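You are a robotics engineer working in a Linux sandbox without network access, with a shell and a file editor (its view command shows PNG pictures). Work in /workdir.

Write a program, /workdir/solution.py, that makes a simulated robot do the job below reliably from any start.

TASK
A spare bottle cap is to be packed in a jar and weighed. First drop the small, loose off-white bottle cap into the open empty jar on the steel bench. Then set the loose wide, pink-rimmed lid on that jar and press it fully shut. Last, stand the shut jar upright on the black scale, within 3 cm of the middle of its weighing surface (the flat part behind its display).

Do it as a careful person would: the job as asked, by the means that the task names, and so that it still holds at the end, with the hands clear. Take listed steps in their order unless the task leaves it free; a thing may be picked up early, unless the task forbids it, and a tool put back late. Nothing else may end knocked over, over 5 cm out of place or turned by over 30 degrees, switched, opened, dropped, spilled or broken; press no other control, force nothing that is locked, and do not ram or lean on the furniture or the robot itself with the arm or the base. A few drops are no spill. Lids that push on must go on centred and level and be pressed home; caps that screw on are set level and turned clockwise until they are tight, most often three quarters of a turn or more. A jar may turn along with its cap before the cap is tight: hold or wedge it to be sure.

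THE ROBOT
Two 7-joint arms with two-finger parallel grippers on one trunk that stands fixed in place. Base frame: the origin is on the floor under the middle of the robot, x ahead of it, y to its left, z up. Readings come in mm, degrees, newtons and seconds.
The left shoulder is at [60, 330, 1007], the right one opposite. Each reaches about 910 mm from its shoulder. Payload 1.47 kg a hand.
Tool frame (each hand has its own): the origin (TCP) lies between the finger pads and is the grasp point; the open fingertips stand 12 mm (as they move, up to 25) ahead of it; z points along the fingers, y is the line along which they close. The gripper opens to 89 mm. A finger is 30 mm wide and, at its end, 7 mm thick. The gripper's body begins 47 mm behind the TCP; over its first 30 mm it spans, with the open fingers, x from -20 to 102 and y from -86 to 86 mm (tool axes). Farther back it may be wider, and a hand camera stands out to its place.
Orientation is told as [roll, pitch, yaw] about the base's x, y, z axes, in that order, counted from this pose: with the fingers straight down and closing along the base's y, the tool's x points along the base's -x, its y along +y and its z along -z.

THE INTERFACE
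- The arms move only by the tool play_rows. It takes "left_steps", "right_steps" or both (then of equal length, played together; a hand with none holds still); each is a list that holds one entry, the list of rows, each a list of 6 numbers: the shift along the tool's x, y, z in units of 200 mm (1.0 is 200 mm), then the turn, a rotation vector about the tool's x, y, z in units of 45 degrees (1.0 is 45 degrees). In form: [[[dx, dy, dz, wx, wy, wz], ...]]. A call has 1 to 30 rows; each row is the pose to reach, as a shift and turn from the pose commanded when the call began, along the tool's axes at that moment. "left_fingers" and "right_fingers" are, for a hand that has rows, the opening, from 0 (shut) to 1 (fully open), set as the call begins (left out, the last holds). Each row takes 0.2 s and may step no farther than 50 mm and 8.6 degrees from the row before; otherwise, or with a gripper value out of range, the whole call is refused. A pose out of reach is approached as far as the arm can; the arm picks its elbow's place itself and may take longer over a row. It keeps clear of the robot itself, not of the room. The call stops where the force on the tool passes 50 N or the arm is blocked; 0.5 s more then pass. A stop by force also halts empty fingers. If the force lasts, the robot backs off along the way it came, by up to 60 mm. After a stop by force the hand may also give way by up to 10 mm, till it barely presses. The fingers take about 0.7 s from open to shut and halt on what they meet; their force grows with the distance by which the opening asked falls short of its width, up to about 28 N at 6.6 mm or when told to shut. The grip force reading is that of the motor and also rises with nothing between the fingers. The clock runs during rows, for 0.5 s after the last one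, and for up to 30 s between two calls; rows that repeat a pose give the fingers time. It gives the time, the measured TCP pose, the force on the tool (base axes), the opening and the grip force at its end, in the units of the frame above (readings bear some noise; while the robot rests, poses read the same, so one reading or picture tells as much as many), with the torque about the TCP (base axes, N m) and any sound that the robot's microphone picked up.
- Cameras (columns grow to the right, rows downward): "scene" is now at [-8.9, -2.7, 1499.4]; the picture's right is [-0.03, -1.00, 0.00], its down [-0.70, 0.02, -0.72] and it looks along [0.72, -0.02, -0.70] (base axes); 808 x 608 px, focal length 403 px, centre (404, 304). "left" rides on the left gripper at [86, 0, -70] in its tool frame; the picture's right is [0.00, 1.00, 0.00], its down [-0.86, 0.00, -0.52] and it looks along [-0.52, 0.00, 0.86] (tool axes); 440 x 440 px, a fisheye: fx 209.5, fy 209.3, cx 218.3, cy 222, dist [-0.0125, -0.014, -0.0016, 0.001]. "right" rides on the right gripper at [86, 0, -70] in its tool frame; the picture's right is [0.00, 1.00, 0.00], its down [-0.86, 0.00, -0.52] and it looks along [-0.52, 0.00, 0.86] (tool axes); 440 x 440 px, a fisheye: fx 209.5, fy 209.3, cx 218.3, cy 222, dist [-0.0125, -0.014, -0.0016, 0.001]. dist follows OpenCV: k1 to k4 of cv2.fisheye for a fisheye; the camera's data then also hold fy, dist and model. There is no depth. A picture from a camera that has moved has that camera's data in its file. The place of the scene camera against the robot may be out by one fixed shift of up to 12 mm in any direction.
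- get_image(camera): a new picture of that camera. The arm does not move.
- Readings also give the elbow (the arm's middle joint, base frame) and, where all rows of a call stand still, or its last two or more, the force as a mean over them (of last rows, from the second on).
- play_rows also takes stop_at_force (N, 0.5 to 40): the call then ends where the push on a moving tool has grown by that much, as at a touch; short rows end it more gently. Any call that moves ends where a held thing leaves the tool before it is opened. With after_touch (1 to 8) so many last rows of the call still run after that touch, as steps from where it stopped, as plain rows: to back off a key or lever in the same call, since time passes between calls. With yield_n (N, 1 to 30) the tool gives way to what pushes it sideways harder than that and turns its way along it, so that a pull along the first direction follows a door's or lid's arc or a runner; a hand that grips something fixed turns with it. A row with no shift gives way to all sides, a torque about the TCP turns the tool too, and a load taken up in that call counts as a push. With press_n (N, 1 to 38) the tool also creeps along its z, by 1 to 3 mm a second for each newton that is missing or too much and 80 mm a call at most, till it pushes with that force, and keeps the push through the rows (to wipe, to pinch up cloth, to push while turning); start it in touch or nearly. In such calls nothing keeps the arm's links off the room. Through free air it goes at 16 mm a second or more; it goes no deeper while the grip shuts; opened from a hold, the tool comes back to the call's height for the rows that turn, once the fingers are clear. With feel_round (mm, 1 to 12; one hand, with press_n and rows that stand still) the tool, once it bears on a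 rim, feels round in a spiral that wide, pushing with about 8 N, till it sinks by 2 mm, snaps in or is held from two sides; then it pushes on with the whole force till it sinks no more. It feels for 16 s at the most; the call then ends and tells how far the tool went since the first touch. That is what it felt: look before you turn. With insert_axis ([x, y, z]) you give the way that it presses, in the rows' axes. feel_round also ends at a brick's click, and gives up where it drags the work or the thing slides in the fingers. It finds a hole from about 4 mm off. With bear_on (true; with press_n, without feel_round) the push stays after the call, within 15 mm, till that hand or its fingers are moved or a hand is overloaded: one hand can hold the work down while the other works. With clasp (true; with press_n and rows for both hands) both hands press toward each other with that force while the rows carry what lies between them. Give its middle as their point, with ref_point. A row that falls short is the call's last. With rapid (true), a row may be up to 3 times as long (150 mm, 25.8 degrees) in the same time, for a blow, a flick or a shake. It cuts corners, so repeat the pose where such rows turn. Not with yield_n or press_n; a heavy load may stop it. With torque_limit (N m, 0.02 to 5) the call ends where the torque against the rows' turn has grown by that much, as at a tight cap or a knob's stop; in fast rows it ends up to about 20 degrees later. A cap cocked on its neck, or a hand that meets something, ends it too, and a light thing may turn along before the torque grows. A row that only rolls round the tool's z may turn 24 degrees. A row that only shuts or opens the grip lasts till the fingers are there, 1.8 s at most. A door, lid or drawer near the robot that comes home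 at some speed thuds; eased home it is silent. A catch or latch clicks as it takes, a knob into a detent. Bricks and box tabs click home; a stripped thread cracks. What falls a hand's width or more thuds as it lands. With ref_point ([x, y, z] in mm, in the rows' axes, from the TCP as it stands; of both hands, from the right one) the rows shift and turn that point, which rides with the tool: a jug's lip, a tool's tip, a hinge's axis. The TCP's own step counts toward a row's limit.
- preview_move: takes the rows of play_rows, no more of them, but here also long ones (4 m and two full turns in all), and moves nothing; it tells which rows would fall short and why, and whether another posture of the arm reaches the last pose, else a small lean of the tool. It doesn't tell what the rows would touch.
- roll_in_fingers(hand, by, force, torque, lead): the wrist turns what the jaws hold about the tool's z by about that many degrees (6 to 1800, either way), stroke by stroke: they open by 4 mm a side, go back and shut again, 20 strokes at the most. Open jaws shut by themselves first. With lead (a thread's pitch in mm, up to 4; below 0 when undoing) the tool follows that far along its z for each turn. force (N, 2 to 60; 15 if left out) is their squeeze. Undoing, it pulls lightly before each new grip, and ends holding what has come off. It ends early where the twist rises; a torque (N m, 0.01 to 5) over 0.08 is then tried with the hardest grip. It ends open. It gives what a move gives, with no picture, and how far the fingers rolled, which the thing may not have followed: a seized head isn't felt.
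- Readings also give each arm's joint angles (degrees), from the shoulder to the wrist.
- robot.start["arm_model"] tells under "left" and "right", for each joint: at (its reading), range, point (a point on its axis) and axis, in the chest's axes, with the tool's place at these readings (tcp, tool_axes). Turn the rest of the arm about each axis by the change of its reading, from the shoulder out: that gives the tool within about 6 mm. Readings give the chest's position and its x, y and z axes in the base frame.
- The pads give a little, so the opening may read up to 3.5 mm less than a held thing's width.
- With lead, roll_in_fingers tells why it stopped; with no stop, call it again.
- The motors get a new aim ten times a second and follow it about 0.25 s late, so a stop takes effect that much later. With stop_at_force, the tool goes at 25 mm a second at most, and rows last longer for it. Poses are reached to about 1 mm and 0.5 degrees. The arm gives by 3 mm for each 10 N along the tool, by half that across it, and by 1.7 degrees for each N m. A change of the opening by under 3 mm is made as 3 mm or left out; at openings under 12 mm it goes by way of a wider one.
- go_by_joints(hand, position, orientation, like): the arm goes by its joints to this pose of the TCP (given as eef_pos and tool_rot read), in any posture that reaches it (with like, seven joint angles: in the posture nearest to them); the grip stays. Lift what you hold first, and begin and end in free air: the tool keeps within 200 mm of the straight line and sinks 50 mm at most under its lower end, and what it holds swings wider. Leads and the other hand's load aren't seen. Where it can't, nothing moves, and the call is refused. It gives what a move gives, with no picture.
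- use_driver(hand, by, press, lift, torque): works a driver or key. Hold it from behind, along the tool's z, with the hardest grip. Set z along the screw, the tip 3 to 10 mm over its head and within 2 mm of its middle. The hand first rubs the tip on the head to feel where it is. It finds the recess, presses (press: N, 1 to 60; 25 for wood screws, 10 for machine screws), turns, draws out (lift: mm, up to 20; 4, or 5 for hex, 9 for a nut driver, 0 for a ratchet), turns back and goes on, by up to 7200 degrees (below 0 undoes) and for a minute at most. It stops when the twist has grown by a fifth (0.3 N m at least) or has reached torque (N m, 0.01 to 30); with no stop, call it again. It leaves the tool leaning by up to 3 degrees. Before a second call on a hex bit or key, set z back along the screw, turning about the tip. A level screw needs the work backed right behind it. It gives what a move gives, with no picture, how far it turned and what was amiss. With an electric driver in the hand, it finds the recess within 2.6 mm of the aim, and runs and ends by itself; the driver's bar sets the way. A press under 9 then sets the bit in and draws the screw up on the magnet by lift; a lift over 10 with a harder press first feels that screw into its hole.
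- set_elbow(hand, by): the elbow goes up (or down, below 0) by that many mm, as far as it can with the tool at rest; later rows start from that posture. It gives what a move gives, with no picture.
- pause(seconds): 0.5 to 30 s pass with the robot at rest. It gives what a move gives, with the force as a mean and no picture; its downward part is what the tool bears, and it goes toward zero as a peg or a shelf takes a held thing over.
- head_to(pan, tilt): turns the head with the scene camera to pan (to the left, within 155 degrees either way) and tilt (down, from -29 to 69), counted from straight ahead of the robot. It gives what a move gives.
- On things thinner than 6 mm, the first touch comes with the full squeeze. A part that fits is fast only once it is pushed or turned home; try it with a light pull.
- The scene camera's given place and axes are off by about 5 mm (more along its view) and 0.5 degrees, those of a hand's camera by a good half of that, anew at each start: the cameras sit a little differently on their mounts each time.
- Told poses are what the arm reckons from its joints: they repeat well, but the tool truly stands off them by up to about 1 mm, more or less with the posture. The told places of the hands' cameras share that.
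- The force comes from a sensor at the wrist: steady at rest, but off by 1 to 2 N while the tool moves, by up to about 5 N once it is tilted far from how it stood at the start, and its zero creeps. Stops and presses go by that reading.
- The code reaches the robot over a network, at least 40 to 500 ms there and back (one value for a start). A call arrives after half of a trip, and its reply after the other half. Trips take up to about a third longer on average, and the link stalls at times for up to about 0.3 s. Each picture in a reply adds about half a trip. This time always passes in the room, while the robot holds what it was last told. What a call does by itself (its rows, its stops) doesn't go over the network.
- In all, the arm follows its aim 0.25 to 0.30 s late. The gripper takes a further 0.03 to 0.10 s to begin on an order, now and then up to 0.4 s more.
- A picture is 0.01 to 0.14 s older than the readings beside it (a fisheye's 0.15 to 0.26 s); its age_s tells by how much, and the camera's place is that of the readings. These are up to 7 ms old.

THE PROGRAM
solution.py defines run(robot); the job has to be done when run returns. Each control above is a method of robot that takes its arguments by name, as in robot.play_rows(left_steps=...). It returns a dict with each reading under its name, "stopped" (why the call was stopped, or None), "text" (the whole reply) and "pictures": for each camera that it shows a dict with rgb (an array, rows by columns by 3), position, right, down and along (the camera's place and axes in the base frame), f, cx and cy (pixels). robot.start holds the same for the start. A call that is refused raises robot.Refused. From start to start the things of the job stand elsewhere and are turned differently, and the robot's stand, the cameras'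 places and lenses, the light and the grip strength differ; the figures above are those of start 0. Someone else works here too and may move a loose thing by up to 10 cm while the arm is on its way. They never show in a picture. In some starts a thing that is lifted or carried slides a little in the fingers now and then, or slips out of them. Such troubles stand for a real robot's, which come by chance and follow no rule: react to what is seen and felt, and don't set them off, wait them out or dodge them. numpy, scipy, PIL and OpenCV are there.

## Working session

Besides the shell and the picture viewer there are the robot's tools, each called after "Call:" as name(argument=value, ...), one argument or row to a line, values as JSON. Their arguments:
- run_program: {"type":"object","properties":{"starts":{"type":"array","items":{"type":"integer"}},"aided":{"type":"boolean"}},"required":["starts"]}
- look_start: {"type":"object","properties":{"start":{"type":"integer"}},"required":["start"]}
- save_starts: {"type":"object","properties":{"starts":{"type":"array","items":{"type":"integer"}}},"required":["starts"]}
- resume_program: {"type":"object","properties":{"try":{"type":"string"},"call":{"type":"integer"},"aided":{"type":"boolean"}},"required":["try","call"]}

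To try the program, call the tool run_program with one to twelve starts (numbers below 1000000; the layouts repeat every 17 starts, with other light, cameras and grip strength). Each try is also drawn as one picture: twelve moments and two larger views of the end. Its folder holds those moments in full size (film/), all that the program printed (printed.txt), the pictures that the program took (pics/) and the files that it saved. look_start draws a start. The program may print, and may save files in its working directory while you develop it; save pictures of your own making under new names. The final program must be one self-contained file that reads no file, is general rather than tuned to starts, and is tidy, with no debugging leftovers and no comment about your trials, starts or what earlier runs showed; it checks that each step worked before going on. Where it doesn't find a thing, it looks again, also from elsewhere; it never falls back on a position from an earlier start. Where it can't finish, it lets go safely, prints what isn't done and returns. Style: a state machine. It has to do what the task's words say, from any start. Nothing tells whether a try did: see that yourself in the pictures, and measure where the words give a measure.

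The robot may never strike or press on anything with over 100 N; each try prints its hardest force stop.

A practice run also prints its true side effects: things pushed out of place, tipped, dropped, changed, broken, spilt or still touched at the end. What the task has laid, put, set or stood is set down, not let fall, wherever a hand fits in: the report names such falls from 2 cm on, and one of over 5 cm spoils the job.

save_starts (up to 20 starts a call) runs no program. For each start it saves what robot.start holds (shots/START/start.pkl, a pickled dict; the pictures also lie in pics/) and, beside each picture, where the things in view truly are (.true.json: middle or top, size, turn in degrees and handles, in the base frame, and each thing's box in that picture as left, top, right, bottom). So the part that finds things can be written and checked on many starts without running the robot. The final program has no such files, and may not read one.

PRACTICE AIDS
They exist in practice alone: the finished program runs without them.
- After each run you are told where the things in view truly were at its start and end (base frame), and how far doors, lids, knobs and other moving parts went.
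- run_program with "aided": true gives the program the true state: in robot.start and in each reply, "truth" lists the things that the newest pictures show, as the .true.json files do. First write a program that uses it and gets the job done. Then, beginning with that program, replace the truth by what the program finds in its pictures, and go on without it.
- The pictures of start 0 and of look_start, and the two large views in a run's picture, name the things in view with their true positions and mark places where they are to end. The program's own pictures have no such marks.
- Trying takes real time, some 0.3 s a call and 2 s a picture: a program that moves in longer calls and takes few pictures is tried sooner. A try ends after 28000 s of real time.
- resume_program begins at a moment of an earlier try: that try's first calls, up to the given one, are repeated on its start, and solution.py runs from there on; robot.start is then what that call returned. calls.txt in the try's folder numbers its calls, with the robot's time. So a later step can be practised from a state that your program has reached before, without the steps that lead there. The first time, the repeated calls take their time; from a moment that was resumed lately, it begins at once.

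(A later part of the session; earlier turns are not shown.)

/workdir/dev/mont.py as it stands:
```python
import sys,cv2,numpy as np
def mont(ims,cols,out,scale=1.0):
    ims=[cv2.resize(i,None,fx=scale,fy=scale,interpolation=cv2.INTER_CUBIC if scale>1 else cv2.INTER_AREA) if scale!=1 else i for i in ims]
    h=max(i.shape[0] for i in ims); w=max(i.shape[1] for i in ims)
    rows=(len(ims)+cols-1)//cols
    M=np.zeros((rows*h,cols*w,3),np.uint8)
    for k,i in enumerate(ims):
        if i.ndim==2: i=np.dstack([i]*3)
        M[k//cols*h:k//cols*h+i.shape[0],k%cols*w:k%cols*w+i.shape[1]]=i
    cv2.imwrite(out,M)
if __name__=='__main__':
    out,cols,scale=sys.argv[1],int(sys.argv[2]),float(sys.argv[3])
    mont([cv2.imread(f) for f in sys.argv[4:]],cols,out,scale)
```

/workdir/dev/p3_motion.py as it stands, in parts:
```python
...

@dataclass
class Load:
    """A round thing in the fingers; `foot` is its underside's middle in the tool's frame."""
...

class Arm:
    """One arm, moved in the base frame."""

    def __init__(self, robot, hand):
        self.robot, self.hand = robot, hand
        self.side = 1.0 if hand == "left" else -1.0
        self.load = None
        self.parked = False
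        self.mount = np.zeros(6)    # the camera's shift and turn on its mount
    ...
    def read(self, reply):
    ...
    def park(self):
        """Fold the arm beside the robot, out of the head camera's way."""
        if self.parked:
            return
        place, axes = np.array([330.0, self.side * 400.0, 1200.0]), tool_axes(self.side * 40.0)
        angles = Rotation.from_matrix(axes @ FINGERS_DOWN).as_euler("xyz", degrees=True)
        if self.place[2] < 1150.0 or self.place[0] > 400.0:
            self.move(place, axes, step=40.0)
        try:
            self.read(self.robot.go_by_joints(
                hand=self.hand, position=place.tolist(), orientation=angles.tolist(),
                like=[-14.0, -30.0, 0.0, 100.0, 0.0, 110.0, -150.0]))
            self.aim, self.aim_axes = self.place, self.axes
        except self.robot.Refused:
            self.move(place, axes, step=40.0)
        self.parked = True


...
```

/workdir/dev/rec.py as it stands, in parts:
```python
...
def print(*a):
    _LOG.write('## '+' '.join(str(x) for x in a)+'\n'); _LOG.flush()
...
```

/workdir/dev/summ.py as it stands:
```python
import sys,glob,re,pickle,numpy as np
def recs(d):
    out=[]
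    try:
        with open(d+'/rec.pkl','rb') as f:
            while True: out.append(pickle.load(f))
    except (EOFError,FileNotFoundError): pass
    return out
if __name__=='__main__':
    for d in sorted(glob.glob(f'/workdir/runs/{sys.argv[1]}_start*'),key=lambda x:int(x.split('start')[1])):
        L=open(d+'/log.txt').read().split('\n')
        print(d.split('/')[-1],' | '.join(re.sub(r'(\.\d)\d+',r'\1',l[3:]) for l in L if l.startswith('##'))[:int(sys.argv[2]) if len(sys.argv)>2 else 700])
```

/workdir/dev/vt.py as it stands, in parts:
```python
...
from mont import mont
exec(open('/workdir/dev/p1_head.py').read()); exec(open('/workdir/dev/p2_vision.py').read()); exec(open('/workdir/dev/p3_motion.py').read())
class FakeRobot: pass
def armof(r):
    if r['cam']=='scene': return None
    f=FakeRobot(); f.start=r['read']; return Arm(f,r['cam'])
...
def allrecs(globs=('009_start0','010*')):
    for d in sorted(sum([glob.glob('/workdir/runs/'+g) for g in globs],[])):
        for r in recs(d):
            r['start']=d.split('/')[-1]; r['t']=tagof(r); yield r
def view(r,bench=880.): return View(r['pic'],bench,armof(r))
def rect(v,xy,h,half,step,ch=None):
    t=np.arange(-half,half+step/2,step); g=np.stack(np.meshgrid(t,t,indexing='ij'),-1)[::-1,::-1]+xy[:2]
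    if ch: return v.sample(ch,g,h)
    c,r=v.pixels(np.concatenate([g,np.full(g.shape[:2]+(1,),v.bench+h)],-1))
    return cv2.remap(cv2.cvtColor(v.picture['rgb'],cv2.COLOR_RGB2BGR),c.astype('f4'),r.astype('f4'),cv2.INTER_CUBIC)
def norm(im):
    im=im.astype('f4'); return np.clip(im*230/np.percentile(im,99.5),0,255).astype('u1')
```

View /workdir/pics/show.png

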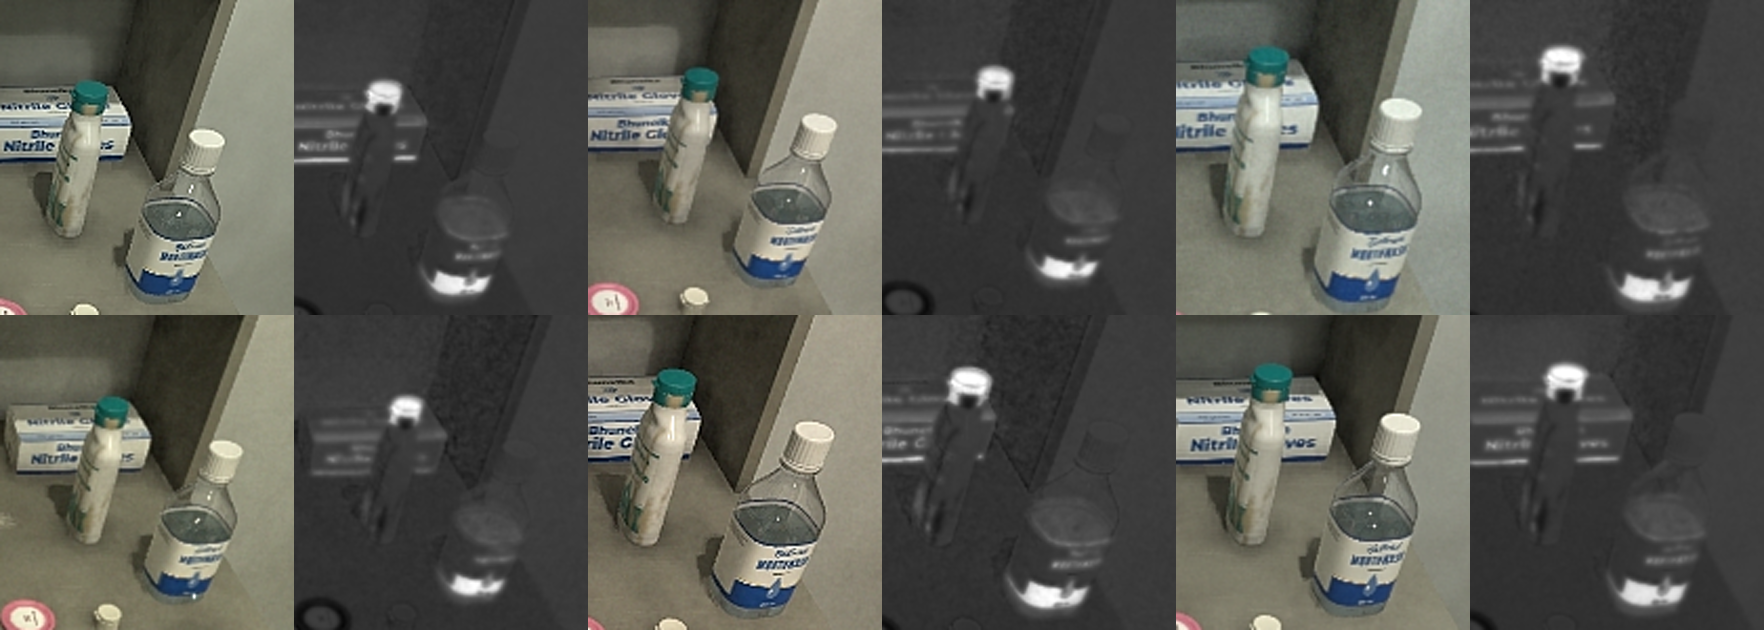

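```bash
cd /workdir && cat > dev/p1_head.py <<'E'
"""Pack a bottle cap into a jar, press the lid on and stand the jar on the scale.

Lengths are in mm, angles in degrees, forces in N; places are in the base frame.
"""
from collections import Counter
from dataclasses import dataclass
from enum import Enum, auto

import cv2
import numpy as np
from scipy import ndimage, optimize
from scipy.spatial.transform import Rotation

# Sizes of the workplace and of the things on it.
BENCH_HEIGHT = 880.0                        # nominal; the fingers feel the true height
WORK_MIDDLE, WORK_RADIUS = (640.0, -40.0), 480.0
WORK_DEPTH = (430.0, 880.0)
CAP_RADIUS, CAP_TOP_RADIUS, CAP_HEIGHT = 15.5, 14.2, 25.0
JAR_RADIUS, RIM_RADIUS, JAR_HEIGHT = 32.0, 31.1, 49.0
LID_RADIUS, LID_HEIGHT = 36.0, 9.5
LABEL_RADIUS, LABEL_HEIGHT = 22.5, 7.4      # the white disc on the lid
SEATED_FOOT, SHUT_FOOT = 44.5, 43.4         # the lid's underside above the jar's
SCALE_HALF, SCALE_HEIGHT = (110.0, 85.0), 18.0
PAN_OFFSET = 18.0                           # from the scale's middle, away from its display
MOVED_BY = 135.0                            # how far from its last place a thing is sought

# The robot.
OPEN_GAP = 88.8
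SHOULDERS = {"left": np.array([60.0, 330.0, 1007.0]),
             "right": np.array([60.0, -330.0, 1007.0])}
ARM_SPAN = 632.0                            # shoulder to wrist, with the elbow still bent
HAND_BOXES = [((-38, 38), (-55, 55), (-150, -47)), ((60, 102), (-22, 22), (-130, -47)),
              ((-70, -38), (-22, 22), (-150, -95)), ((-55, 55), (-55, 55), (-260, -150))]
FINGERS_DOWN = np.diag([-1.0, 1.0, -1.0])
UP = np.array([0.0, 0.0, 1.0])


class Trouble(Exception):
    """A step did not work as planned."""


# ---------------------------------------------------------------- geometry

def at(xy, z):
    return np.array([xy[0], xy[1], z], float)


def distance(a, b):
    """Distance of two places, seen from above."""
    return float(np.hypot(a[0] - b[0], a[1] - b[1]))


def heading(angle):
    angle = np.radians(angle)
    return np.stack([np.cos(angle), np.sin(angle)], -1)


def around(count):
    """Evenly spread directions in the plane."""
    return heading(np.arange(count) * 360.0 / count)


def grid(middle, radius, spacing):
    """Evenly spaced places within a circle."""
    ticks = np.arange(-(radius // spacing), radius // spacing + 1) * spacing
    shifts = np.stack(np.meshgrid(ticks, ticks), -1).reshape(-1, 2)
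    return np.asarray(middle)[:2] + shifts[np.linalg.norm(shifts, axis=1) <= radius]


def turn(vector):
    return Rotation.from_rotvec(vector, degrees=True).as_matrix()


def turn_between(a, b):
    """The rotation vector, in the axes a, that takes them to the axes b."""
    return Rotation.from_matrix(a.T @ b).as_rotvec(degrees=True)


def tool_axes(yaw, lean=0.0):
    """The hand turned by yaw, its fingers leaning away from its camera."""
    return turn([0, 0, yaw]) @ turn([0, -lean, 0]) @ FINGERS_DOWN


def tip_length(gap):
    """How far the fingertips stand ahead of the TCP; they swing on links."""
    return np.sqrt(55.0 ** 2 - (35.5 - (OPEN_GAP - gap) / 2) ** 2) - 30.0


def tip_depth(axes, gap):
    """How far the lowest corner of the fingertips lies under the TCP."""
    return -axes[2, 2] * tip_length(gap) + 15.0 * abs(axes[2, 0])


def grip_place(xy, tips, axes, gap, pinch=3.0):
    """The TCP with the tips at height `tips` and the pads, `pinch` up, over xy."""
    pads = axes[:2, 2] * (tip_length(gap) - pinch)
    return at(np.asarray(xy)[:2] - pads, tips + tip_depth(axes, gap))


def finger_boxes(gap):
    """The fingers as boxes (x, y and z ranges) in the tool's frame."""
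    tip, inner = tip_length(gap), gap / 2
    parts = ((7, (tip - 10, tip)), (15, (tip - 55, tip - 10)), (42, (-90, -42)))
    return [((-15, 15), (side * inner, side * (inner + width)), z)
            for side in (-1, 1) for width, z in parts]


def box_points(box, spacing):
    ticks = [np.linspace(a, b, int(abs(b - a) // spacing) + 2) for a, b in box]
    return np.stack(np.meshgrid(*ticks), -1).reshape(-1, 3)


@dataclass
class Prism:
    """An upright body: a rectangle, or a point, widened by `radius`."""
    xy: np.ndarray
    radius: float
    foot: float
    top: float
    half: tuple = (0.0, 0.0)
    yaw: float = 0.0

    def sides(self):
        return heading([self.yaw, self.yaw + 90])

    def gap_to(self, points):
        local = (points[..., :2] - self.xy) @ self.sides().T
        return np.linalg.norm(np.maximum(np.abs(local) - self.half, 0), axis=-1) - self.radius

    def corners(self):
        ways = heading(np.arange(10.0, 360.0, 20.0))
        ring = self.xy + (np.sign(ways) * self.half + ways * self.radius) @ self.sides()
        return np.array([at(xy, z) for xy in ring for z in (self.foot, self.top)])


@dataclass
class Disc:
    """A measured circle: its middle and the axes of its plane, z upward."""
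    middle: np.ndarray
    axes: np.ndarray

    def tilt(self):
        return float(np.degrees(np.arccos(np.clip(self.axes[2, 2], -1, 1))))


E
cat > dev/p2_vision.py <<'E'
# ---------------------------------------------------------------- seeing

class View:
    """A picture in which places of the base frame can be looked up."""

    def __init__(self, picture, arm=None):
        self.lens = picture
        self.told_eye = np.array(picture["position"], float)
        self.told_axes = np.array([picture[key] for key in ("right", "down", "along")], float).T
        self.correct(arm.mount if arm else np.zeros(6))
        rgb = cv2.GaussianBlur(np.asarray(picture["rgb"], np.float32), (0, 0), 0.6) + 6.0
        red, green, blue = np.moveaxis(np.log(rgb), -1, 0)
        self.channels = {"light": np.log(rgb.mean(-1)), "pink": red - green, "blue": blue - green,
                         "teal": green - red - np.abs(blue - green)}
        if arm:
            height, width = red.shape
            rows, columns = np.mgrid[:height, :width]
            outside = np.hypot(columns - width / 2, rows - height / 2) > width / 2 - 7
            self.blank(outside | (rows > 0.78 * height))
            for box in finger_boxes(arm.gap):
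                self.hide(box_points(box, 20.0) @ arm.axes.T + arm.place, 3)

    def correct(self, mount):
        """Shift and turn the camera, along its own axes, from where it is told to be."""
        self.eye = self.told_eye + self.told_axes @ mount[:3]
        self.axes = self.told_axes @ turn(mount[3:])

    def pixels(self, points):
        """The columns and rows at which points appear."""
        lens = self.lens
        x, y, z = np.moveaxis((points - self.eye) @ self.axes, -1, 0)
        if lens.get("model") == "fisheye":
            across = np.hypot(x, y) + 1e-9
            angle = np.minimum(np.arctan2(across, z), 1.6)
            scale = angle * np.polyval([*lens["dist"][::-1], 1.0], angle * angle) / across
        else:
            scale = 1.0 / np.maximum(z, 1.0)
        return lens["cx"] + lens["f"] * scale * x, lens["cy"] + lens.get("fy", lens["f"]) * scale * y

    def blank(self, mask):
        for channel in self.channels.values():
            channel[mask] = np.nan

    def hide(self, points, margin=0):
        """Leave out of all further searches what a convex body covers."""
        mask = np.zeros(self.channels["light"].shape, np.uint8)
        hull = cv2.convexHull(np.stack(self.pixels(points), -1).round().astype(np.int32))
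        cv2.fillConvexPoly(mask, hull, 1)
        self.blank(cv2.dilate(mask, np.ones((2 * margin + 1,) * 2, np.uint8)) > 0)

    def sample(self, channel, xy, z):
        """A channel at the places xy and heights z; NaN where they are not seen."""
        z = np.broadcast_to(z, xy.shape[:-1])
        columns, rows = self.pixels(np.concatenate([xy, z[..., None]], -1))
        return ndimage.map_coordinates(self.channels[channel], [rows, columns], order=1, cval=np.nan)

    def grain(self, point):
        """How many mm a pixel covers at a point."""
        return np.linalg.norm(point - self.eye) / self.lens["f"]


def agreement(steps, contrast, needed=0.7):
    """The share of the expected brightness steps that show, along the last axis."""
    votes = np.tanh(steps / contrast)
    seen = np.sum(~np.isnan(votes), axis=-1)
    return np.nansum(votes, axis=-1) / np.maximum(seen, needed * votes.shape[-1])


def likeness(view, name, places, foot):
    """How well the edges of a round thing, standing at height `foot`, show at each place."""
    places, ways = places[:, None], around(24)
    reach = max(2.0, 1.5 * view.grain(at(places.mean(axis=(0, 1)), foot)))

    def ring(channel, radius, height):
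        return view.sample(channel, places + radius * ways, foot + height)

    def step(channel, radius, height):
        return ring(channel, radius - reach, height) - ring(channel, radius + reach, height)

    def outline(channel, radius, low, high):
        facing = np.sum((view.eye[:2] - places) * ways, -1) > radius
        return step(channel, radius, np.where(facing, low, high))

    if name == "cap":
        steps = [outline("light", CAP_TOP_RADIUS, 0.0, CAP_HEIGHT),
                 step("light", CAP_TOP_RADIUS, CAP_HEIGHT),
                 ring("light", 7.0, CAP_HEIGHT) - ring("light", 25.0, 12.0)]
    elif name == "jar":
        rim = ring("light", RIM_RADIUS, JAR_HEIGHT)
        steps = [outline("light", RIM_RADIUS - 1.0, 3.0, JAR_HEIGHT),
                 1.5 * (rim - ring("light", RIM_RADIUS + 1.3 * reach, JAR_HEIGHT)),
                 1.5 * (rim - ring("light", RIM_RADIUS - reach, JAR_HEIGHT))]
    else:
        steps = [0.6 * outline("pink", LID_RADIUS - 0.5, 0.0, LID_HEIGHT - 1.0),
                 -0.6 * step("pink", LABEL_RADIUS, LABEL_HEIGHT)]
    return agreement(np.hstack(steps), 0.15)


def find_round(view, name, places, foot):
    """The best match for a round thing among the places, as (likeness, xy)."""
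    scores, peaks = likeness(view, name, places, foot), []
    for _ in range(4):
        peak = places[np.argmax(scores)]
        scores[np.linalg.norm(places - peak, axis=1) < 15.0] = -1.0
        close = grid(peak, 3.0, 0.5)
        sharp = likeness(view, name, close, foot)
        peaks.append((sharp.max(), close[np.argmax(sharp)]))
    return max(peaks, key=lambda peak: peak[0])


def find_scale(view, places, bench):
    """The black scale, its yaw pointing from the display to the back; or None."""
    top = bench + SCALE_HEIGHT
    face = view.sample("light", places[:, None] + grid((0, 0), 78.0, 19.0), top)
    usual = np.nanmedian(view.channels["light"])
    middle = places[np.argmax(agreement(usual - 0.4 - face, 0.4, needed=0.6))]
    normals = np.repeat(around(4), 8, axis=0)
    rim = (normals + np.tile(np.linspace(-0.75, 0.75, 8), 4)[:, None] * normals[:, ::-1]) * SCALE_HALF
    best = (-1.0, middle, 0.0)
    for span, spacing, yaws in ((54.0, 4.5, np.arange(0, 180, 4.0)), (7.0, 1.0, np.arange(-4, 4.1))):
        tries = grid(best[1], span, spacing)[:, None]
        found = []
        for yaw in best[2] + yaws:
            sides = heading([yaw, yaw + 90])
            edge, out = tries + rim @ sides, normals @ sides
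            z = np.where(np.sum((view.eye[:2] - edge) * out, -1) > 0, bench + 3.0, top - 2.0)
            steps = view.sample("light", edge + 5 * out, z) - view.sample("light", edge - 5 * out, z)
            scores = agreement(steps, 0.6, needed=0.55)
            found.append((scores.max(), tries[np.argmax(scores), 0], yaw))
        best = max(found, key=lambda entry: entry[0])
    score, xy, yaw = best
    if score < 0.5:
        return None
    display = [np.nanmean(np.r_[usual - 1.0, view.sample(
        "light", grid(xy - 85.0 * heading(way), 12.0, 3.0), top)]) for way in (yaw, yaw + 180)]
    return Prism(xy, 0.0, bench, top + 2.0, SCALE_HALF, yaw + 180 * np.argmax(display))


def find_bottles(view, places, bench):
    """The tall bottles, told by the blue band of one and the teal cap of the other."""
    def strongest(channel, patch, z):
        colour = view.sample(channel, patch, bench + z) - np.nanmedian(view.channels[channel])
        scores = agreement(colour, 0.8, needed=1.0)
        return scores.max(), places[np.argmax(scores)]

    toward = view.eye[:2] - places
    front = places + 36.0 * toward / np.linalg.norm(toward, axis=1, keepdims=True)
    bottles = []
    score, xy = strongest("blue", front[:, None] + grid((0, 0), 16.0, 6.0), 32.0)
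    if score > 0.35:
        bottles += [Prism(xy, 47.0, bench, bench + 165.0), Prism(xy, 24.0, bench, bench + 218.0)]
    score, xy = strongest("teal", places[:, None] + grid((0, 0), 16.0, 6.0), 198.0)
    if score > 0.35:
        bottles.append(Prism(xy, 42.0, bench, bench + 208.0))
    return bottles


def trace_circle(view, name, disc, window):
    """Rays, in the camera's axes, to the label's edge or the jar's rim near a guessed circle."""
    radius = LABEL_RADIUS if name == "lid" else RIM_RADIUS
    blur = max(0.35, 0.6 * view.grain(disc.middle))
    skirt = int(30 * blur) + 2
    radii = radius + np.arange(-round(10 * window) - skirt, round(10 * window) + skirt + 1) / 10.0
    points = disc.middle + (around(72) @ disc.axes[:, :2].T)[:, None] * radii[:, None]
    channel, order, least = ("pink", 1, 0.04) if name == "lid" else ("light", 2, 0.012)
    profiles = view.sample(channel, points[..., :2], points[..., 2])
    response = ndimage.gaussian_filter1d(profiles, 10 * blur, order=order, truncate=3.0)
    response = -response[:, skirt:-skirt] * (-10 * blur) ** order
    whole = ~np.isnan(response).any(axis=1)
    response, points = response[whole], points[whole, skirt:-skirt]
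    peak = np.argmax(response, axis=1)
    clear = (peak > 0) & (peak < response.shape[1] - 1) & (response.max(axis=1) > least)
    return (points[np.arange(len(peak)), peak][clear] - view.eye) @ view.axes


def misses(view, rays, disc, radius):
    """By how much each ray passes outside a circle."""
    rays = rays @ view.axes.T @ disc.axes
    eye = (view.eye - disc.middle) @ disc.axes
    return np.linalg.norm(eye[:2] - rays[:, :2] * eye[2] / rays[:, 2:], axis=1) - radius


def measure_circle(view, name, guess, free):
    """Fit the label or the rim: its place (free=2), its height (3) and its tilt (5) too."""
    radius = LABEL_RADIUS if name == "lid" else RIM_RADIUS

    def disc(change):
        change = np.r_[change, np.zeros(6 - free)]
        return Disc(guess.middle + change[:3], turn(change[3:]) @ guess.axes)

    change = np.zeros(free)
    for window in (4.0, 2.0, 1.2):
        rays = trace_circle(view, name, disc(change), window)
        if len(rays) < 28:
            return None
        fit = optimize.least_squares(
            lambda change: np.r_[misses(view, rays, disc(change), radius), 0.01 * change],
            change, loss="cauchy", f_scale=0.3)
        change = fit.x
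    on_circle = np.sum(np.abs(fit.fun[:len(rays)]) < 0.2 + 0.25 * view.grain(guess.middle))
    return (disc(change), rays) if on_circle >= max(26, 0.65 * len(rays)) else None


def fit_mount(studies):
    """How a hand's camera sits on its mount, from labels that it saw from several sides.

    A study is a label's middle and its sightings, each a view and its rays.
    """
    def errors(unknown):
        mount, shifts = unknown[:6], unknown[6:].reshape(-1, 2)
        found = [0.4 * mount / [3.0, 3.0, 4.0, 0.3, 0.3, 0.3]]
        for (middle, sightings), shift in zip(studies, shifts):
            label = Disc(middle + at(shift, 0.0), np.eye(3))
            for view, rays in sightings:
                view.correct(mount)
                found.append(misses(view, rays, label, LABEL_RADIUS))
        return np.concatenate(found)

    fit = optimize.least_squares(errors, np.zeros(6 + 2 * len(studies)), loss="soft_l1", f_scale=0.4)
    return fit.x[:6], float(np.percentile(np.abs(fit.fun), 85))


E
python3 - <<'E'
s=open('/workdir/dev/p3_motion.py').read()
a=s.index('@dataclass\nclass Obstacle'); b=s.index('class Arm')
open('/workdir/dev/p3_motion.py','w').write(s[:a]+s[b:])
s=open('/workdir/dev/vt.py').read()
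s=s.replace("View(r['pic'],bench,armof(r))","View(r['pic'],armof(r))").replace("v.bench+h","880+h").replace("v.picture","v.lens").replace("v.sample(ch,g,h)","v.sample(ch,g,880+h)")
s+='''
def load(globs=('009_start0','010*')):
    R=list(allrecs(globs)); first={}
    for r in R:
        first.setdefault(r['start'],{})
        for k,t in r['alltruth'].items(): first[r['start']].setdefault(k,t)
    for r in R: r['T']={k:np.array(t.get('centre') or t['top']) for k,t in {**first[r['start']],**r['alltruth']}.items()}
    return R
np.set_printoptions(suppress=True,precision=1,linewidth=200)
'''
open('/workdir/dev/vt.py','w').write(s)
E
cat > /tmp/a.py <<'E'
exec(open('/workdir/dev/vt.py').read())
R=load()
def area(sp):
    P=grid(WORK_MIDDLE,WORK_RADIUS,sp); return P[(P[:,0]>WORK_DEPTH[0])&(P[:,0]<WORK_DEPTH[1])]
for r in [x for x in R if x['t']=='survey']:
    t0=time.time(); v=view(r); T=r['T']; o=[]
    s,xy=find_round(v,'lid',area(3.5),880); e=xy-T['lid'][:2]; o.append(f"lid {s:.2f} {e}")
    sc=find_scale(v,area(8),880); o.append(f"scale {sc.xy-T['kitchen scale'][:2]-e} {sc.yaw%360}")
    B=find_bottles(v,area(4),880); o.append(f"mw {B[0].xy-T['mouthwash bottle'][:2]-e} sh {B[-1].xy-T['shampoo bottle'][:2]-e}")
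    for b in B+[Prism(xy,36,880,889)]: v.hide(b.corners())
    for n,k,rad,h in (('jar','used cream jar',33,50),('cap','aloe gel cap',17,26)):
        s,xy=find_round(v,n,area(2.5),880); o.append(f"{n} {s:.2f} {xy-T[k][:2]-e}"); v.hide(Prism(xy,rad+3,880,880+h).corners())
    for n in ('jar','cap'):
        s,xy=find_round(v,n,area(2.5),880); o.append(f"no{n} {s:.2f} {(xy-T['lid'][:2]).round()}")
    print(r['start'][9:],' | '.join(o),round(time.time()-t0))
for t in ('gate_left','scale_high','shut_high','shut_lift','over_scale','on_scale','on_scale_high','survey_end','cap_in_high','jar_side_lid'):
    o=[]
    for r in [x for x in R if x['t']==t]:
        v=view(r); c=r['T']['kitchen scale'][:2]; sc=find_scale(v,grid(c+[30,-20],135,8),880)
        o.append('none' if sc is None else f"{(sc.xy-c).round().astype(int)}{(sc.yaw+180)%360-180:.0f}")
    print(t,' '.join(o))
E
python3 /tmp/a.py
```

```text
0 lid 0.88 [9. 3.] | scale [-2.  0.] 1.0 | mw [ 1. -1.] sh [ 9. -3.] | jar 0.59 [-2. -2.] | cap 0.96 [ 1.  -2.5] | nojar 0.28 [-85. 196.] | nocap 0.84 [296. 316.] 2
18 lid 0.87 [-8.  13.5] | scale [ 1.5 -2.5] 0.0 | mw [-2.   4.5] sh [-6.   2.5] | jar 0.45 [ 2.  -2.5] | cap 0.95 [-0.5 -1.5] | nojar 0.27 [186. 294.] | nocap 0.85 [280. 322.] 2
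19 lid 0.86 [ 15. -11.] | scale [4.5 3. ] 359.0 | mw [-1. -6.] sh [15. -8.] | jar 0.58 [1.5 0.5] | cap 0.92 [ 0.5 -3.5] | nojar 0.27 [-46. 290.] | nocap 0.66 [ -2. 268.] 2
20 lid 0.84 [ 0.5 -3.5] | scale [-1.   2.5] 0.0 | mw [ 3.5 -1.5] sh [15.5 -3.5] | jar 0.54 [-0.5  1. ] | cap 0.91 [ 1.5 -3.5] | nojar 0.24 [-65. 292.] | nocap 0.63 [-22. 287.] 2
21 lid 0.86 [ 5.  -7.5] | scale [2. 0.] 0.0 | mw [-3.  -3.5] sh [ 1.  -1.5] | jar 0.48 [ 1. -1.] | cap 0.95 [-0.5 -3. ] | nojar 0.33 [198. 288.] | nocap 0.85 [290. 300.] 2
22 lid 0.88 [ 6.  -0.5] | scale [1.  0.5] 1.0 | mw [ 0.  -0.5] sh [ 8.  -2.5] | jar 0.56 [ 0.5 -1. ] | cap 0.96 [ 0.5 -2. ] | nojar 0.24 [155.  80.] | nocap 0.84 [293. 312.] 2
23 lid 0.85 [14.  -4.5] | scale [3.5 4. ] 0.0 | mw [ 2.  -2.5] sh [18.  -8.5] | jar 0.59 [0.5 0.5] | cap 0.92 [ 0. -4.] | nojar 0.24 [-166.  494.] | nocap 0.64 [-192.    2.] 2
25 lid 0.87 [6. 5.] | scale [2.5 5.5] 1.0 | mw [ 0. -8.] sh [ 24. -10.] | jar 0.68 [1.5 2. ] | cap 0.93 [ 1.  -5.5] | nojar 0.26 [-58. 308.] | nocap 0.80 [300. 330.] 2
7 lid 0.84 [ 1. -9.] | scale [5.5 2. ] 359.0 | mw [0. 3.] sh [ 0. -3.] | jar 0.48 [ 3.  -0.5] | cap 0.92 [-1. -2.] | nojar 0.28 [195. 266.] | nocap 0.64 [-14. 266.] 2
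gate_left [-8  0]0 [ 4 -5]0 [-2  0]1 [10  4]0 [-3  0]0 [3 0]0 [-20  26]88 [-2  4]-1 [24 20]90
scale_high [-8  1]0 [ 2 -4]0 [-2  0]-1 [8 6]0 [-3 -2]0 [0 1]0 [ 0 -2]0 [-3  6]0 [-1 -4]0
shut_high [4 0]0 [ 1 -4]0 [0 0]1 [10  8]0 [-3  0]0 [2 2]0 [-1 -4]-2 [0 6]-1 [ 10 -12]2
shut_lift [ 6 -8]1 [ 0 -4]0 [2 3]2 [-1 12]7 [-4 -2]178 [4 5]-179 [-1 -1]179 [2 8]1 none
over_scale [6 1]0 [-35  -4]-180 [-15   4]179 [-24   4]-180 none [-32   2]179 none [-46   3]179 [-20  -2]-179
on_scale [-1  1]-1 [ 4 -4]-180 [ 0 -2]-180 [-70   4]-179 [-2 -2]-180 [ 2 -1]-180 none [0 2]0 [ 6 -2]-179
on_scale_high none [-17  19]-91 [-2  1]-180 none none [0 0]179 none [-22  26]-89 none
survey_end [6 4]-178 [-6 11]-179 none [-10   0]179 [ 8 -8]179 [6 0]-180 [6 0]178 [10 13]-179 [-2 -8]-179
cap_in_high [-1  4]0 [4 0]1 [-1  2]0 [ 4 -3]0 [2 0]0 [34  0]0 [ 7 10]1 [ 2 -2]0 [7 6]1
jar_side_lid [6 4]0 [6 5]0 [1 3]-1 [-2 10]-1 [2 0]-180 [-1  4]-180 [ 4 14]5 [ 2 -4]0 [ 9 14]-3
```

```bash
cd /workdir && python3 - <<'E'
s=open('dev/p2_vision.py').read()
a=s.index('def find_scale'); b=s.index('def find_bottles')
s=s[:a]+'''def find_scale(view, places, bench, last=None):
    """The black scale, its yaw pointing from the display to the back; or None."""
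    top = bench + SCALE_HEIGHT
    usual = np.nanmedian(view.channels["light"])
    face = view.sample("light", places[:, None] + grid((0, 0), 78.0, 19.0), top)
    darkest = np.argsort(-agreement(usual - 0.4 - face, 0.4, needed=0.35))[:500]
    normals = np.repeat(around(4), 8, axis=0)
    rim = (normals + np.tile(np.linspace(-0.75, 0.75, 8), 4)[:, None] * normals[:, ::-1]) * SCALE_HALF

    def match(middles, yaw):
        sides = heading([yaw, yaw + 90])
        edge, out = middles[:, None] + rim @ sides, normals @ sides
        z = np.where(np.sum((view.eye[:2] - edge) * out, -1) > 0, bench + 3.0, top - 2.0)
        steps = view.sample("light", edge + 5 * out, z) - view.sample("light", edge - 5 * out, z)
        scores = agreement(steps, 0.6, needed=0.55)
        return scores.max(), *middles[np.argmax(scores)], yaw

    yaws = np.arange(-88.0, 90.0, 4.0) + (last.yaw if last else 0.0)
    _, x, y, yaw = max(match(places[darkest], yaw) for yaw in yaws)
    score, x, y, yaw = max(match(grid((x, y), 9.0, 1.0), yaw + by) for by in range(-4, 5))
    if score < 0.55:
        return None
    if not last:
        ends = [view.sample("light", grid((x, y) - 85.0 * heading(way), 12.0, 3.0), top)
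                for way in (yaw, yaw + 180)]
        yaw += 180 * np.argmax([agreement(end - usual + 0.5, 0.5) for end in ends])
    return Prism(np.array([x, y]), 0.0, bench, top + 2.0, SCALE_HALF, yaw)


'''+s[b:]
s=s.replace('''    return agreement(np.hstack(steps), 0.15)
''','''    # A corner of something larger matches on most sides, so the worst side counts extra.
    sides = np.stack(steps, -1).reshape(len(places), 6, -1)
    worst = np.where(np.isnan(sides).mean(-1) > 0.5, 1.0, agreement(sides, 0.15, needed=0.5)).min(-1)
    whole = agreement(np.hstack(steps), 0.15)
    return 0.7 * whole + 0.3 * np.minimum(worst, whole)
''')
open('dev/p2_vision.py','w').write(s)
E
cat > /tmp/a.py <<'E'
exec(open('/workdir/dev/vt.py').read())
R=load()
def area(sp):
    P=grid(WORK_MIDDLE,WORK_RADIUS,sp); return P[(P[:,0]>WORK_DEPTH[0])&(P[:,0]<WORK_DEPTH[1])]
for r in [x for x in R if x['t']=='survey']:
    t0=time.time(); v=view(r); T=r['T']; o=[]
    s,xy=find_round(v,'lid',area(3.5),880); e=xy-T['lid'][:2]; o.append(f"lid {s:.2f}")
    sc=find_scale(v,area(6),880); o.append(f"scale {sc.xy-T['kitchen scale'][:2]-e} {sc.yaw%360}")
    B=find_bottles(v,area(4),880)
    for b in B+[Prism(xy,36,880,889),sc]: v.hide(b.corners())
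    for n,k,rad,h in (('jar','used cream jar',33,50),('cap','aloe gel cap',17,26)):
        s,xy=find_round(v,n,area(2.5),880); o.append(f"{n} {s:.2f} {xy-T[k][:2]-e}"); v.hide(Prism(xy,rad+3,880,880+h).corners())
    for n in ('jar','cap'):
        s,xy=find_round(v,n,area(2.5),880); o.append(f"no{n} {s:.2f} {(xy-T['lid'][:2]).round()}")
    print(r['start'][9:],' | '.join(o),round(time.time()-t0))
for t in ('gate_left','scale_high','shut_high','shut_lift','over_scale','on_scale','on_scale_high','survey_end','cap_in_high','jar_side_lid'):
    o=[]
    for r in [x for x in R if x['t']==t]:
        v=view(r); c=r['T']['kitchen scale'][:2]; j=r['T']['used cream jar']; v.hide(Prism(j[:2],40,j[2]-25,j[2]+30).corners())
        sc=find_scale(v,grid(c+[30,-20],135,5),880,Prism(c,0,0,0,yaw=10))
        o.append('none' if sc is None else f"{(sc.xy-c).round().astype(int)}{(sc.yaw+180)%360-180:.0f}")
    print(t,' '.join(o))
for t in ('gate','cap_high','cap_hover','cap_grip'):
    o=[]
    for r in [x for x in R if x['t']==t]:
        v=view(r); T=r['T']; c=T['aloe gel cap'][:2]
        for k,rad,h in (('lid',38,10),('used cream jar',38,50),('mouthwash bottle',45,200),('shampoo bottle',42,200)): v.hide(Prism(T[k][:2],rad,880,880+h).corners())
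        s,xy=find_round(v,'cap',grid(c+.7,135,2),880); v.hide(Prism(xy,18,880,906).corners()); s2,_=find_round(v,'cap',grid(c+.7,135,2),880)
        o.append(f"{s:.2f}/{s2:.2f}({distance(xy,c):.0f})")
    print(t,' '.join(o))
E
cat > /tmp/f.py <<'E'
exec(open('/workdir/dev/vt.py').read())
R=load(); S=sorted({r['start'] for r in R})
starts,P=pickle.load(open('/tmp/mounts.pkl','rb'))
def lab(r,mount,free=5,foot=None):
    v=view(r); v.correct(mount); T=r['T']['lid']; foot=T[2]-4.8 if foot is None else foot
    s,xy=find_round(v,'lid',grid(T,14,1.5),foot); return v,measure_circle(v,'lid',Disc(at(xy,foot+LABEL_HEIGHT),np.eye(3)),free)
for name,tags in (('all',('cap_high','cap_in_high','lid_high','lid_side','lid_hover','lid_grip')),('pick',('lid_high','lid_side','lid_hover','lid_grip')),('high',('cap_high','cap_in_high','lid_high','lid_side'))):
  E=[]
  for k,st in enumerate(S):
    g=lambda t:[x for x in R if x['start']==st and x['t']==t][-1]
    sight=[]
    for t in tags:
        v,m=lab(g(t),np.zeros(6),3,880)
        if m: sight.append((v,m[1])); mid=m[0].middle
    mount,res=fit_mount([(at(mid,887.4),sight)])
    r=g('jar_side_lid'); v,m0=lab(r,mount); L=m0[0].middle; v.hide(Prism(L[:2],36,L[2]-7.4,L[2]+2).corners(),2)
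    s,xy=find_round(v,'jar',grid(r['T']['used cream jar']+.7,135,2),880); m=measure_circle(v,'jar',Disc(at(xy,929),np.eye(3)),2); rim=m[0].middle
    v.hide(Prism(xy,33,880,930).corners()); s2,xy2=find_round(v,'jar',grid(r['T']['used cream jar']+.7,135,2),880); m2=measure_circle(v,'jar',Disc(at(xy2,929),np.eye(3)),2)
    v,a=lab(g('lid_seated' if st[-2:]!='18' else 'lid_shut'),mount); v,b=lab(g('lid_shut'),mount); v,c=lab(g('lid_ref'),mount)
    e=a[0].middle-rim; E.append(e[:2])
    if name=='all': print(st[9:],len(sight),'dm',mount-P[k,:6],f"res {res:.2f} jar {s:.2f}/{s2:.2f} {m2 is not None} n{len(m[1])} seated",e,'shut',b[0].middle-rim,'tilts',np.array([x[0].tilt() for x in (c,m0,a,b)]),'ref h',round(c[0].middle[2]-880,1))
  print(name,np.mean(E,0).round(2).tolist(),np.std(E,0).round(2).tolist())
E
python3 /tmp/a.py > /tmp/o1 2>&1 & python3 /tmp/f.py > /tmp/o2 2>&1; wait; cat /tmp/o1 /tmp/o2
```

```text
0 lid 0.86 | scale [-2.  0.] 1.0 | jar 0.55 [-2. -2.] | cap 0.95 [ 1.  -2.5] | nojar 0.17 [-64. 172.] | nocap 0.80 [300. 317.] 3
18 lid 0.85 | scale [ 2.5 -2.5] 0.0 | jar 0.40 [ 1.5 -2.5] | cap 0.94 [ 0.  -1.5] | nojar 0.22 [185. 294.] | nocap 0.81 [280. 324.] 2
19 lid 0.83 | scale [5.  3.5] 359.0 | jar 0.55 [1. 1.] | cap 0.90 [-1. -3.] | nojar 0.20 [262. 290.] | nocap 0.79 [214. 274.] 2
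20 lid 0.82 | scale [-0.5  2.5] 0.0 | jar 0.52 [-0.5  1.5] | cap 0.87 [ 0.5 -3. ] | nojar 0.17 [148.  69.] | nocap 0.59 [194. 276.] 2
21 lid 0.84 | scale [2.5 0. ] 0.0 | jar 0.43 [1.5 0. ] | cap 0.93 [-0.5 -2.5] | nojar 0.27 [240. 292.] | nocap 0.81 [290. 301.] 2
22 lid 0.86 | scale [1.  0.5] 1.0 | jar 0.50 [ 0.5 -0.5] | cap 0.96 [ 0.5 -2.5] | nojar 0.21 [-110.  480.] | nocap 0.80 [293. 312.] 3
23 lid 0.83 | scale [3. 5.] 0.0 | jar 0.54 [0. 1.] | cap 0.90 [-1. -4.] | nojar 0.19 [206. 288.] | nocap 0.55 [-190.  -13.] 2
25 lid 0.85 | scale [1.5 6. ] 1.0 | jar 0.66 [1. 2.] | cap 0.91 [-0.5 -6. ] | nojar 0.20 [252. 310.] | nocap 0.78 [300. 322.] 2
7 lid 0.81 | scale [6. 2.] 359.0 | jar 0.44 [ 3.  -0.5] | cap 0.91 [-1.5 -2.5] | nojar 0.19 [194. 266.] | nocap 0.58 [-243.  -50.] 2
gate_left [-9  1]0 [ 4 -5]0 [-1  0]1 [10  4]0 [-3  0]0 [3 0]0 [ 0 -3]0 [-1  4]-1 [24 20]90
scale_high [17 31]90 [ 2 -4]0 [-2 -1]0 [7 5]0 [-3 -2]0 [0 1]0 [-1 -2]0 [-3  5]0 [ 4 -3]0
shut_high [ 5 -1]0 [ 1 -4]0 [0 0]1 [10  9]0 [-3  0]0 [1 2]0 [-1 -4]-2 [0 6]-1 [ 10 -12]2
shut_lift [ 6 -8]1 [ 1 -4]0 [2 3]2 [14 18]-2 [-3 -2]-2 [4 5]1 [-1 -1]-1 [3 7]1 none
over_scale [7 1]0 [-1 -4]-1 [-6  3]-1 [32  2]-1 [33  0]-1 [34 -1]-2 [33  1]-1 [-8  3]-1 [ 9 -2]0
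on_scale [-1  1]-1 [ 0 -4]-2 [0 1]1 [2 3]0 [0 0]1 [2 1]1 [1 0]1 [-8  1]-1 [ 6 -2]-1
on_scale_high [-2  1]0 [ 1 -6]0 [-3 -1]-1 [7 5]0 [-2  0]0 [5 0]1 [ 0 -1]-1 [-3  4]0 [10 -3]-1
survey_end [7 3]1 [-5 11]-1 [20 -8]-2 [ 0 -1]0 [ 8 -8]-1 [10  0]0 [17  0]-1 [ 7 11]-1 [ 7 -7]-1
cap_in_high [-1  4]0 [ 4 -1]1 [0 2]0 [ 4 -2]0 [3 0]0 [-3  1]0 [ 7 10]1 [ 2 -2]0 [7 6]1
jar_side_lid [3 5]-4 [6 5]-1 [2 0]2 [4 9]-1 [2 2]0 [-1  0]-1 [ 6 13]4 [ 20 -31]86 [10 14]-3
gate 0.96/0.38(3) 0.92/0.34(6) 0.95/0.35(4) 0.81/0.32(10) 0.93/0.48(4) 0.95/0.31(6) 0.83/0.31(7) 0.94/0.41(5) 0.81/0.25(11)
cap_high 0.86/0.52(2) 0.82/0.49(6) 0.88/0.38(3) 0.96/0.56(6) 0.94/0.41(4) 0.93/0.44(4) 0.84/0.43(4) 0.86/0.50(4) 0.93/0.42(5)
cap_hover 0.89/0.61(2) 0.89/0.56(6) 0.92/0.45(3) 0.89/0.62(5) 0.96/0.59(4) 0.96/0.53(4) 0.85/0.56(3) 0.92/0.66(3) 0.89/0.44(4)
cap_grip 0.72/0.54(2) 0.69/0.58(6) 0.80/0.56(3) 0.81/0.64(5) 0.85/0.53(2) 0.87/0.56(4) 0.67/0.63(47) 0.83/0.62(2) 0.76/0.57(9)
0 6 dm [-1.   0.3 -0.1  0.1 -0.   0.1] res 0.31 jar 0.62/0.21 False n52 seated [-0.3  0.6  3.1] shut [0.1 1.1 1.8] tilts [0.3 0.4 0.3 0.3] ref h 7.2
18 6 dm [-1.4  1.   0.2  0.  -0.   0.1] res 0.42 jar 0.62/0.19 False n46 seated [1.8 0.3 2. ] shut [1.8 0.3 2. ] tilts [0.3 0.1 0.2 0.2] ref h 7.0
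19 6 dm [-1.5  0.2 -0.1  0.  -0.1  0.1] res 0.40 jar 0.54/0.17 False n54 seated [0.  0.1 3.1] shut [-0.4 -0.1  2.5] tilts [0.2 0.3 0.3 0.2] ref h 7.7
20 6 dm [ 1.9 -0.3 -0.3 -0.1  0.2 -0.1] res 0.33 jar 0.64/0.20 False n52 seated [0.7 0.4 2.9] shut [0.5 0.4 1.5] tilts [0.3 0.5 0.4 0.4] ref h 7.4
21 6 dm [ 0.7 -0.8 -0.5  0.   0.   0. ] res 0.22 jar 0.59/0.15 False n51 seated [ 0.7 -0.8  2.7] shut [ 0.6 -1.1  1.8] tilts [0.8 0.2 0.5 0.1] ref h 7.2
22 6 dm [-0.1 -1.6 -0.7 -0.1  0.1  0. ] res 0.23 jar 0.54/0.17 False n52 seated [1.3 1.  2.6] shut [1.7 0.7 1.5] tilts [0.6 0.6 0.4 0.6] ref h 7.3
23 6 dm [ 0.8 -0.4 -0.3 -0.   0.  -0. ] res 0.24 jar 0.57/0.26 False n51 seated [1.3 0.  2.9] shut [1.5 0.5 1.7] tilts [0.4 0.2 0.1 0.4] ref h 7.5
25 6 dm [ 0.1 -0.7 -0.6 -0.   0.1  0. ] res 0.31 jar 0.58/0.16 False n49 seated [0.6 0.4 2.6] shut [0.6 0.1 2.1] tilts [0.2 0.5 0.4 0.5] ref h 7.2
7 6 dm [-2.5 -0.5 -0.5 -0.1 -0.1  0.1] res 0.24 jar 0.54/0.16 False n52 seated [0.8 1.  3.1] shut [0.7 0.8 1.4] tilts [0.5 0.5 0.5 0.3] ref h 7.4
all [0.76, 0.34] [0.61, 0.51]
Traceback (most recent call last):
  File "/tmp/f.py", line 17, in <module>
    s,xy=find_round(v,'jar',grid(r['T']['used cream jar']+.7,135,2),880); m=measure_circle(v,'jar',Disc(at(xy,929),np.eye(3)),2); rim=m[0].middle
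                                                                                                                                      ~^^^
TypeError: 'NoneType' object is not subscriptable
```

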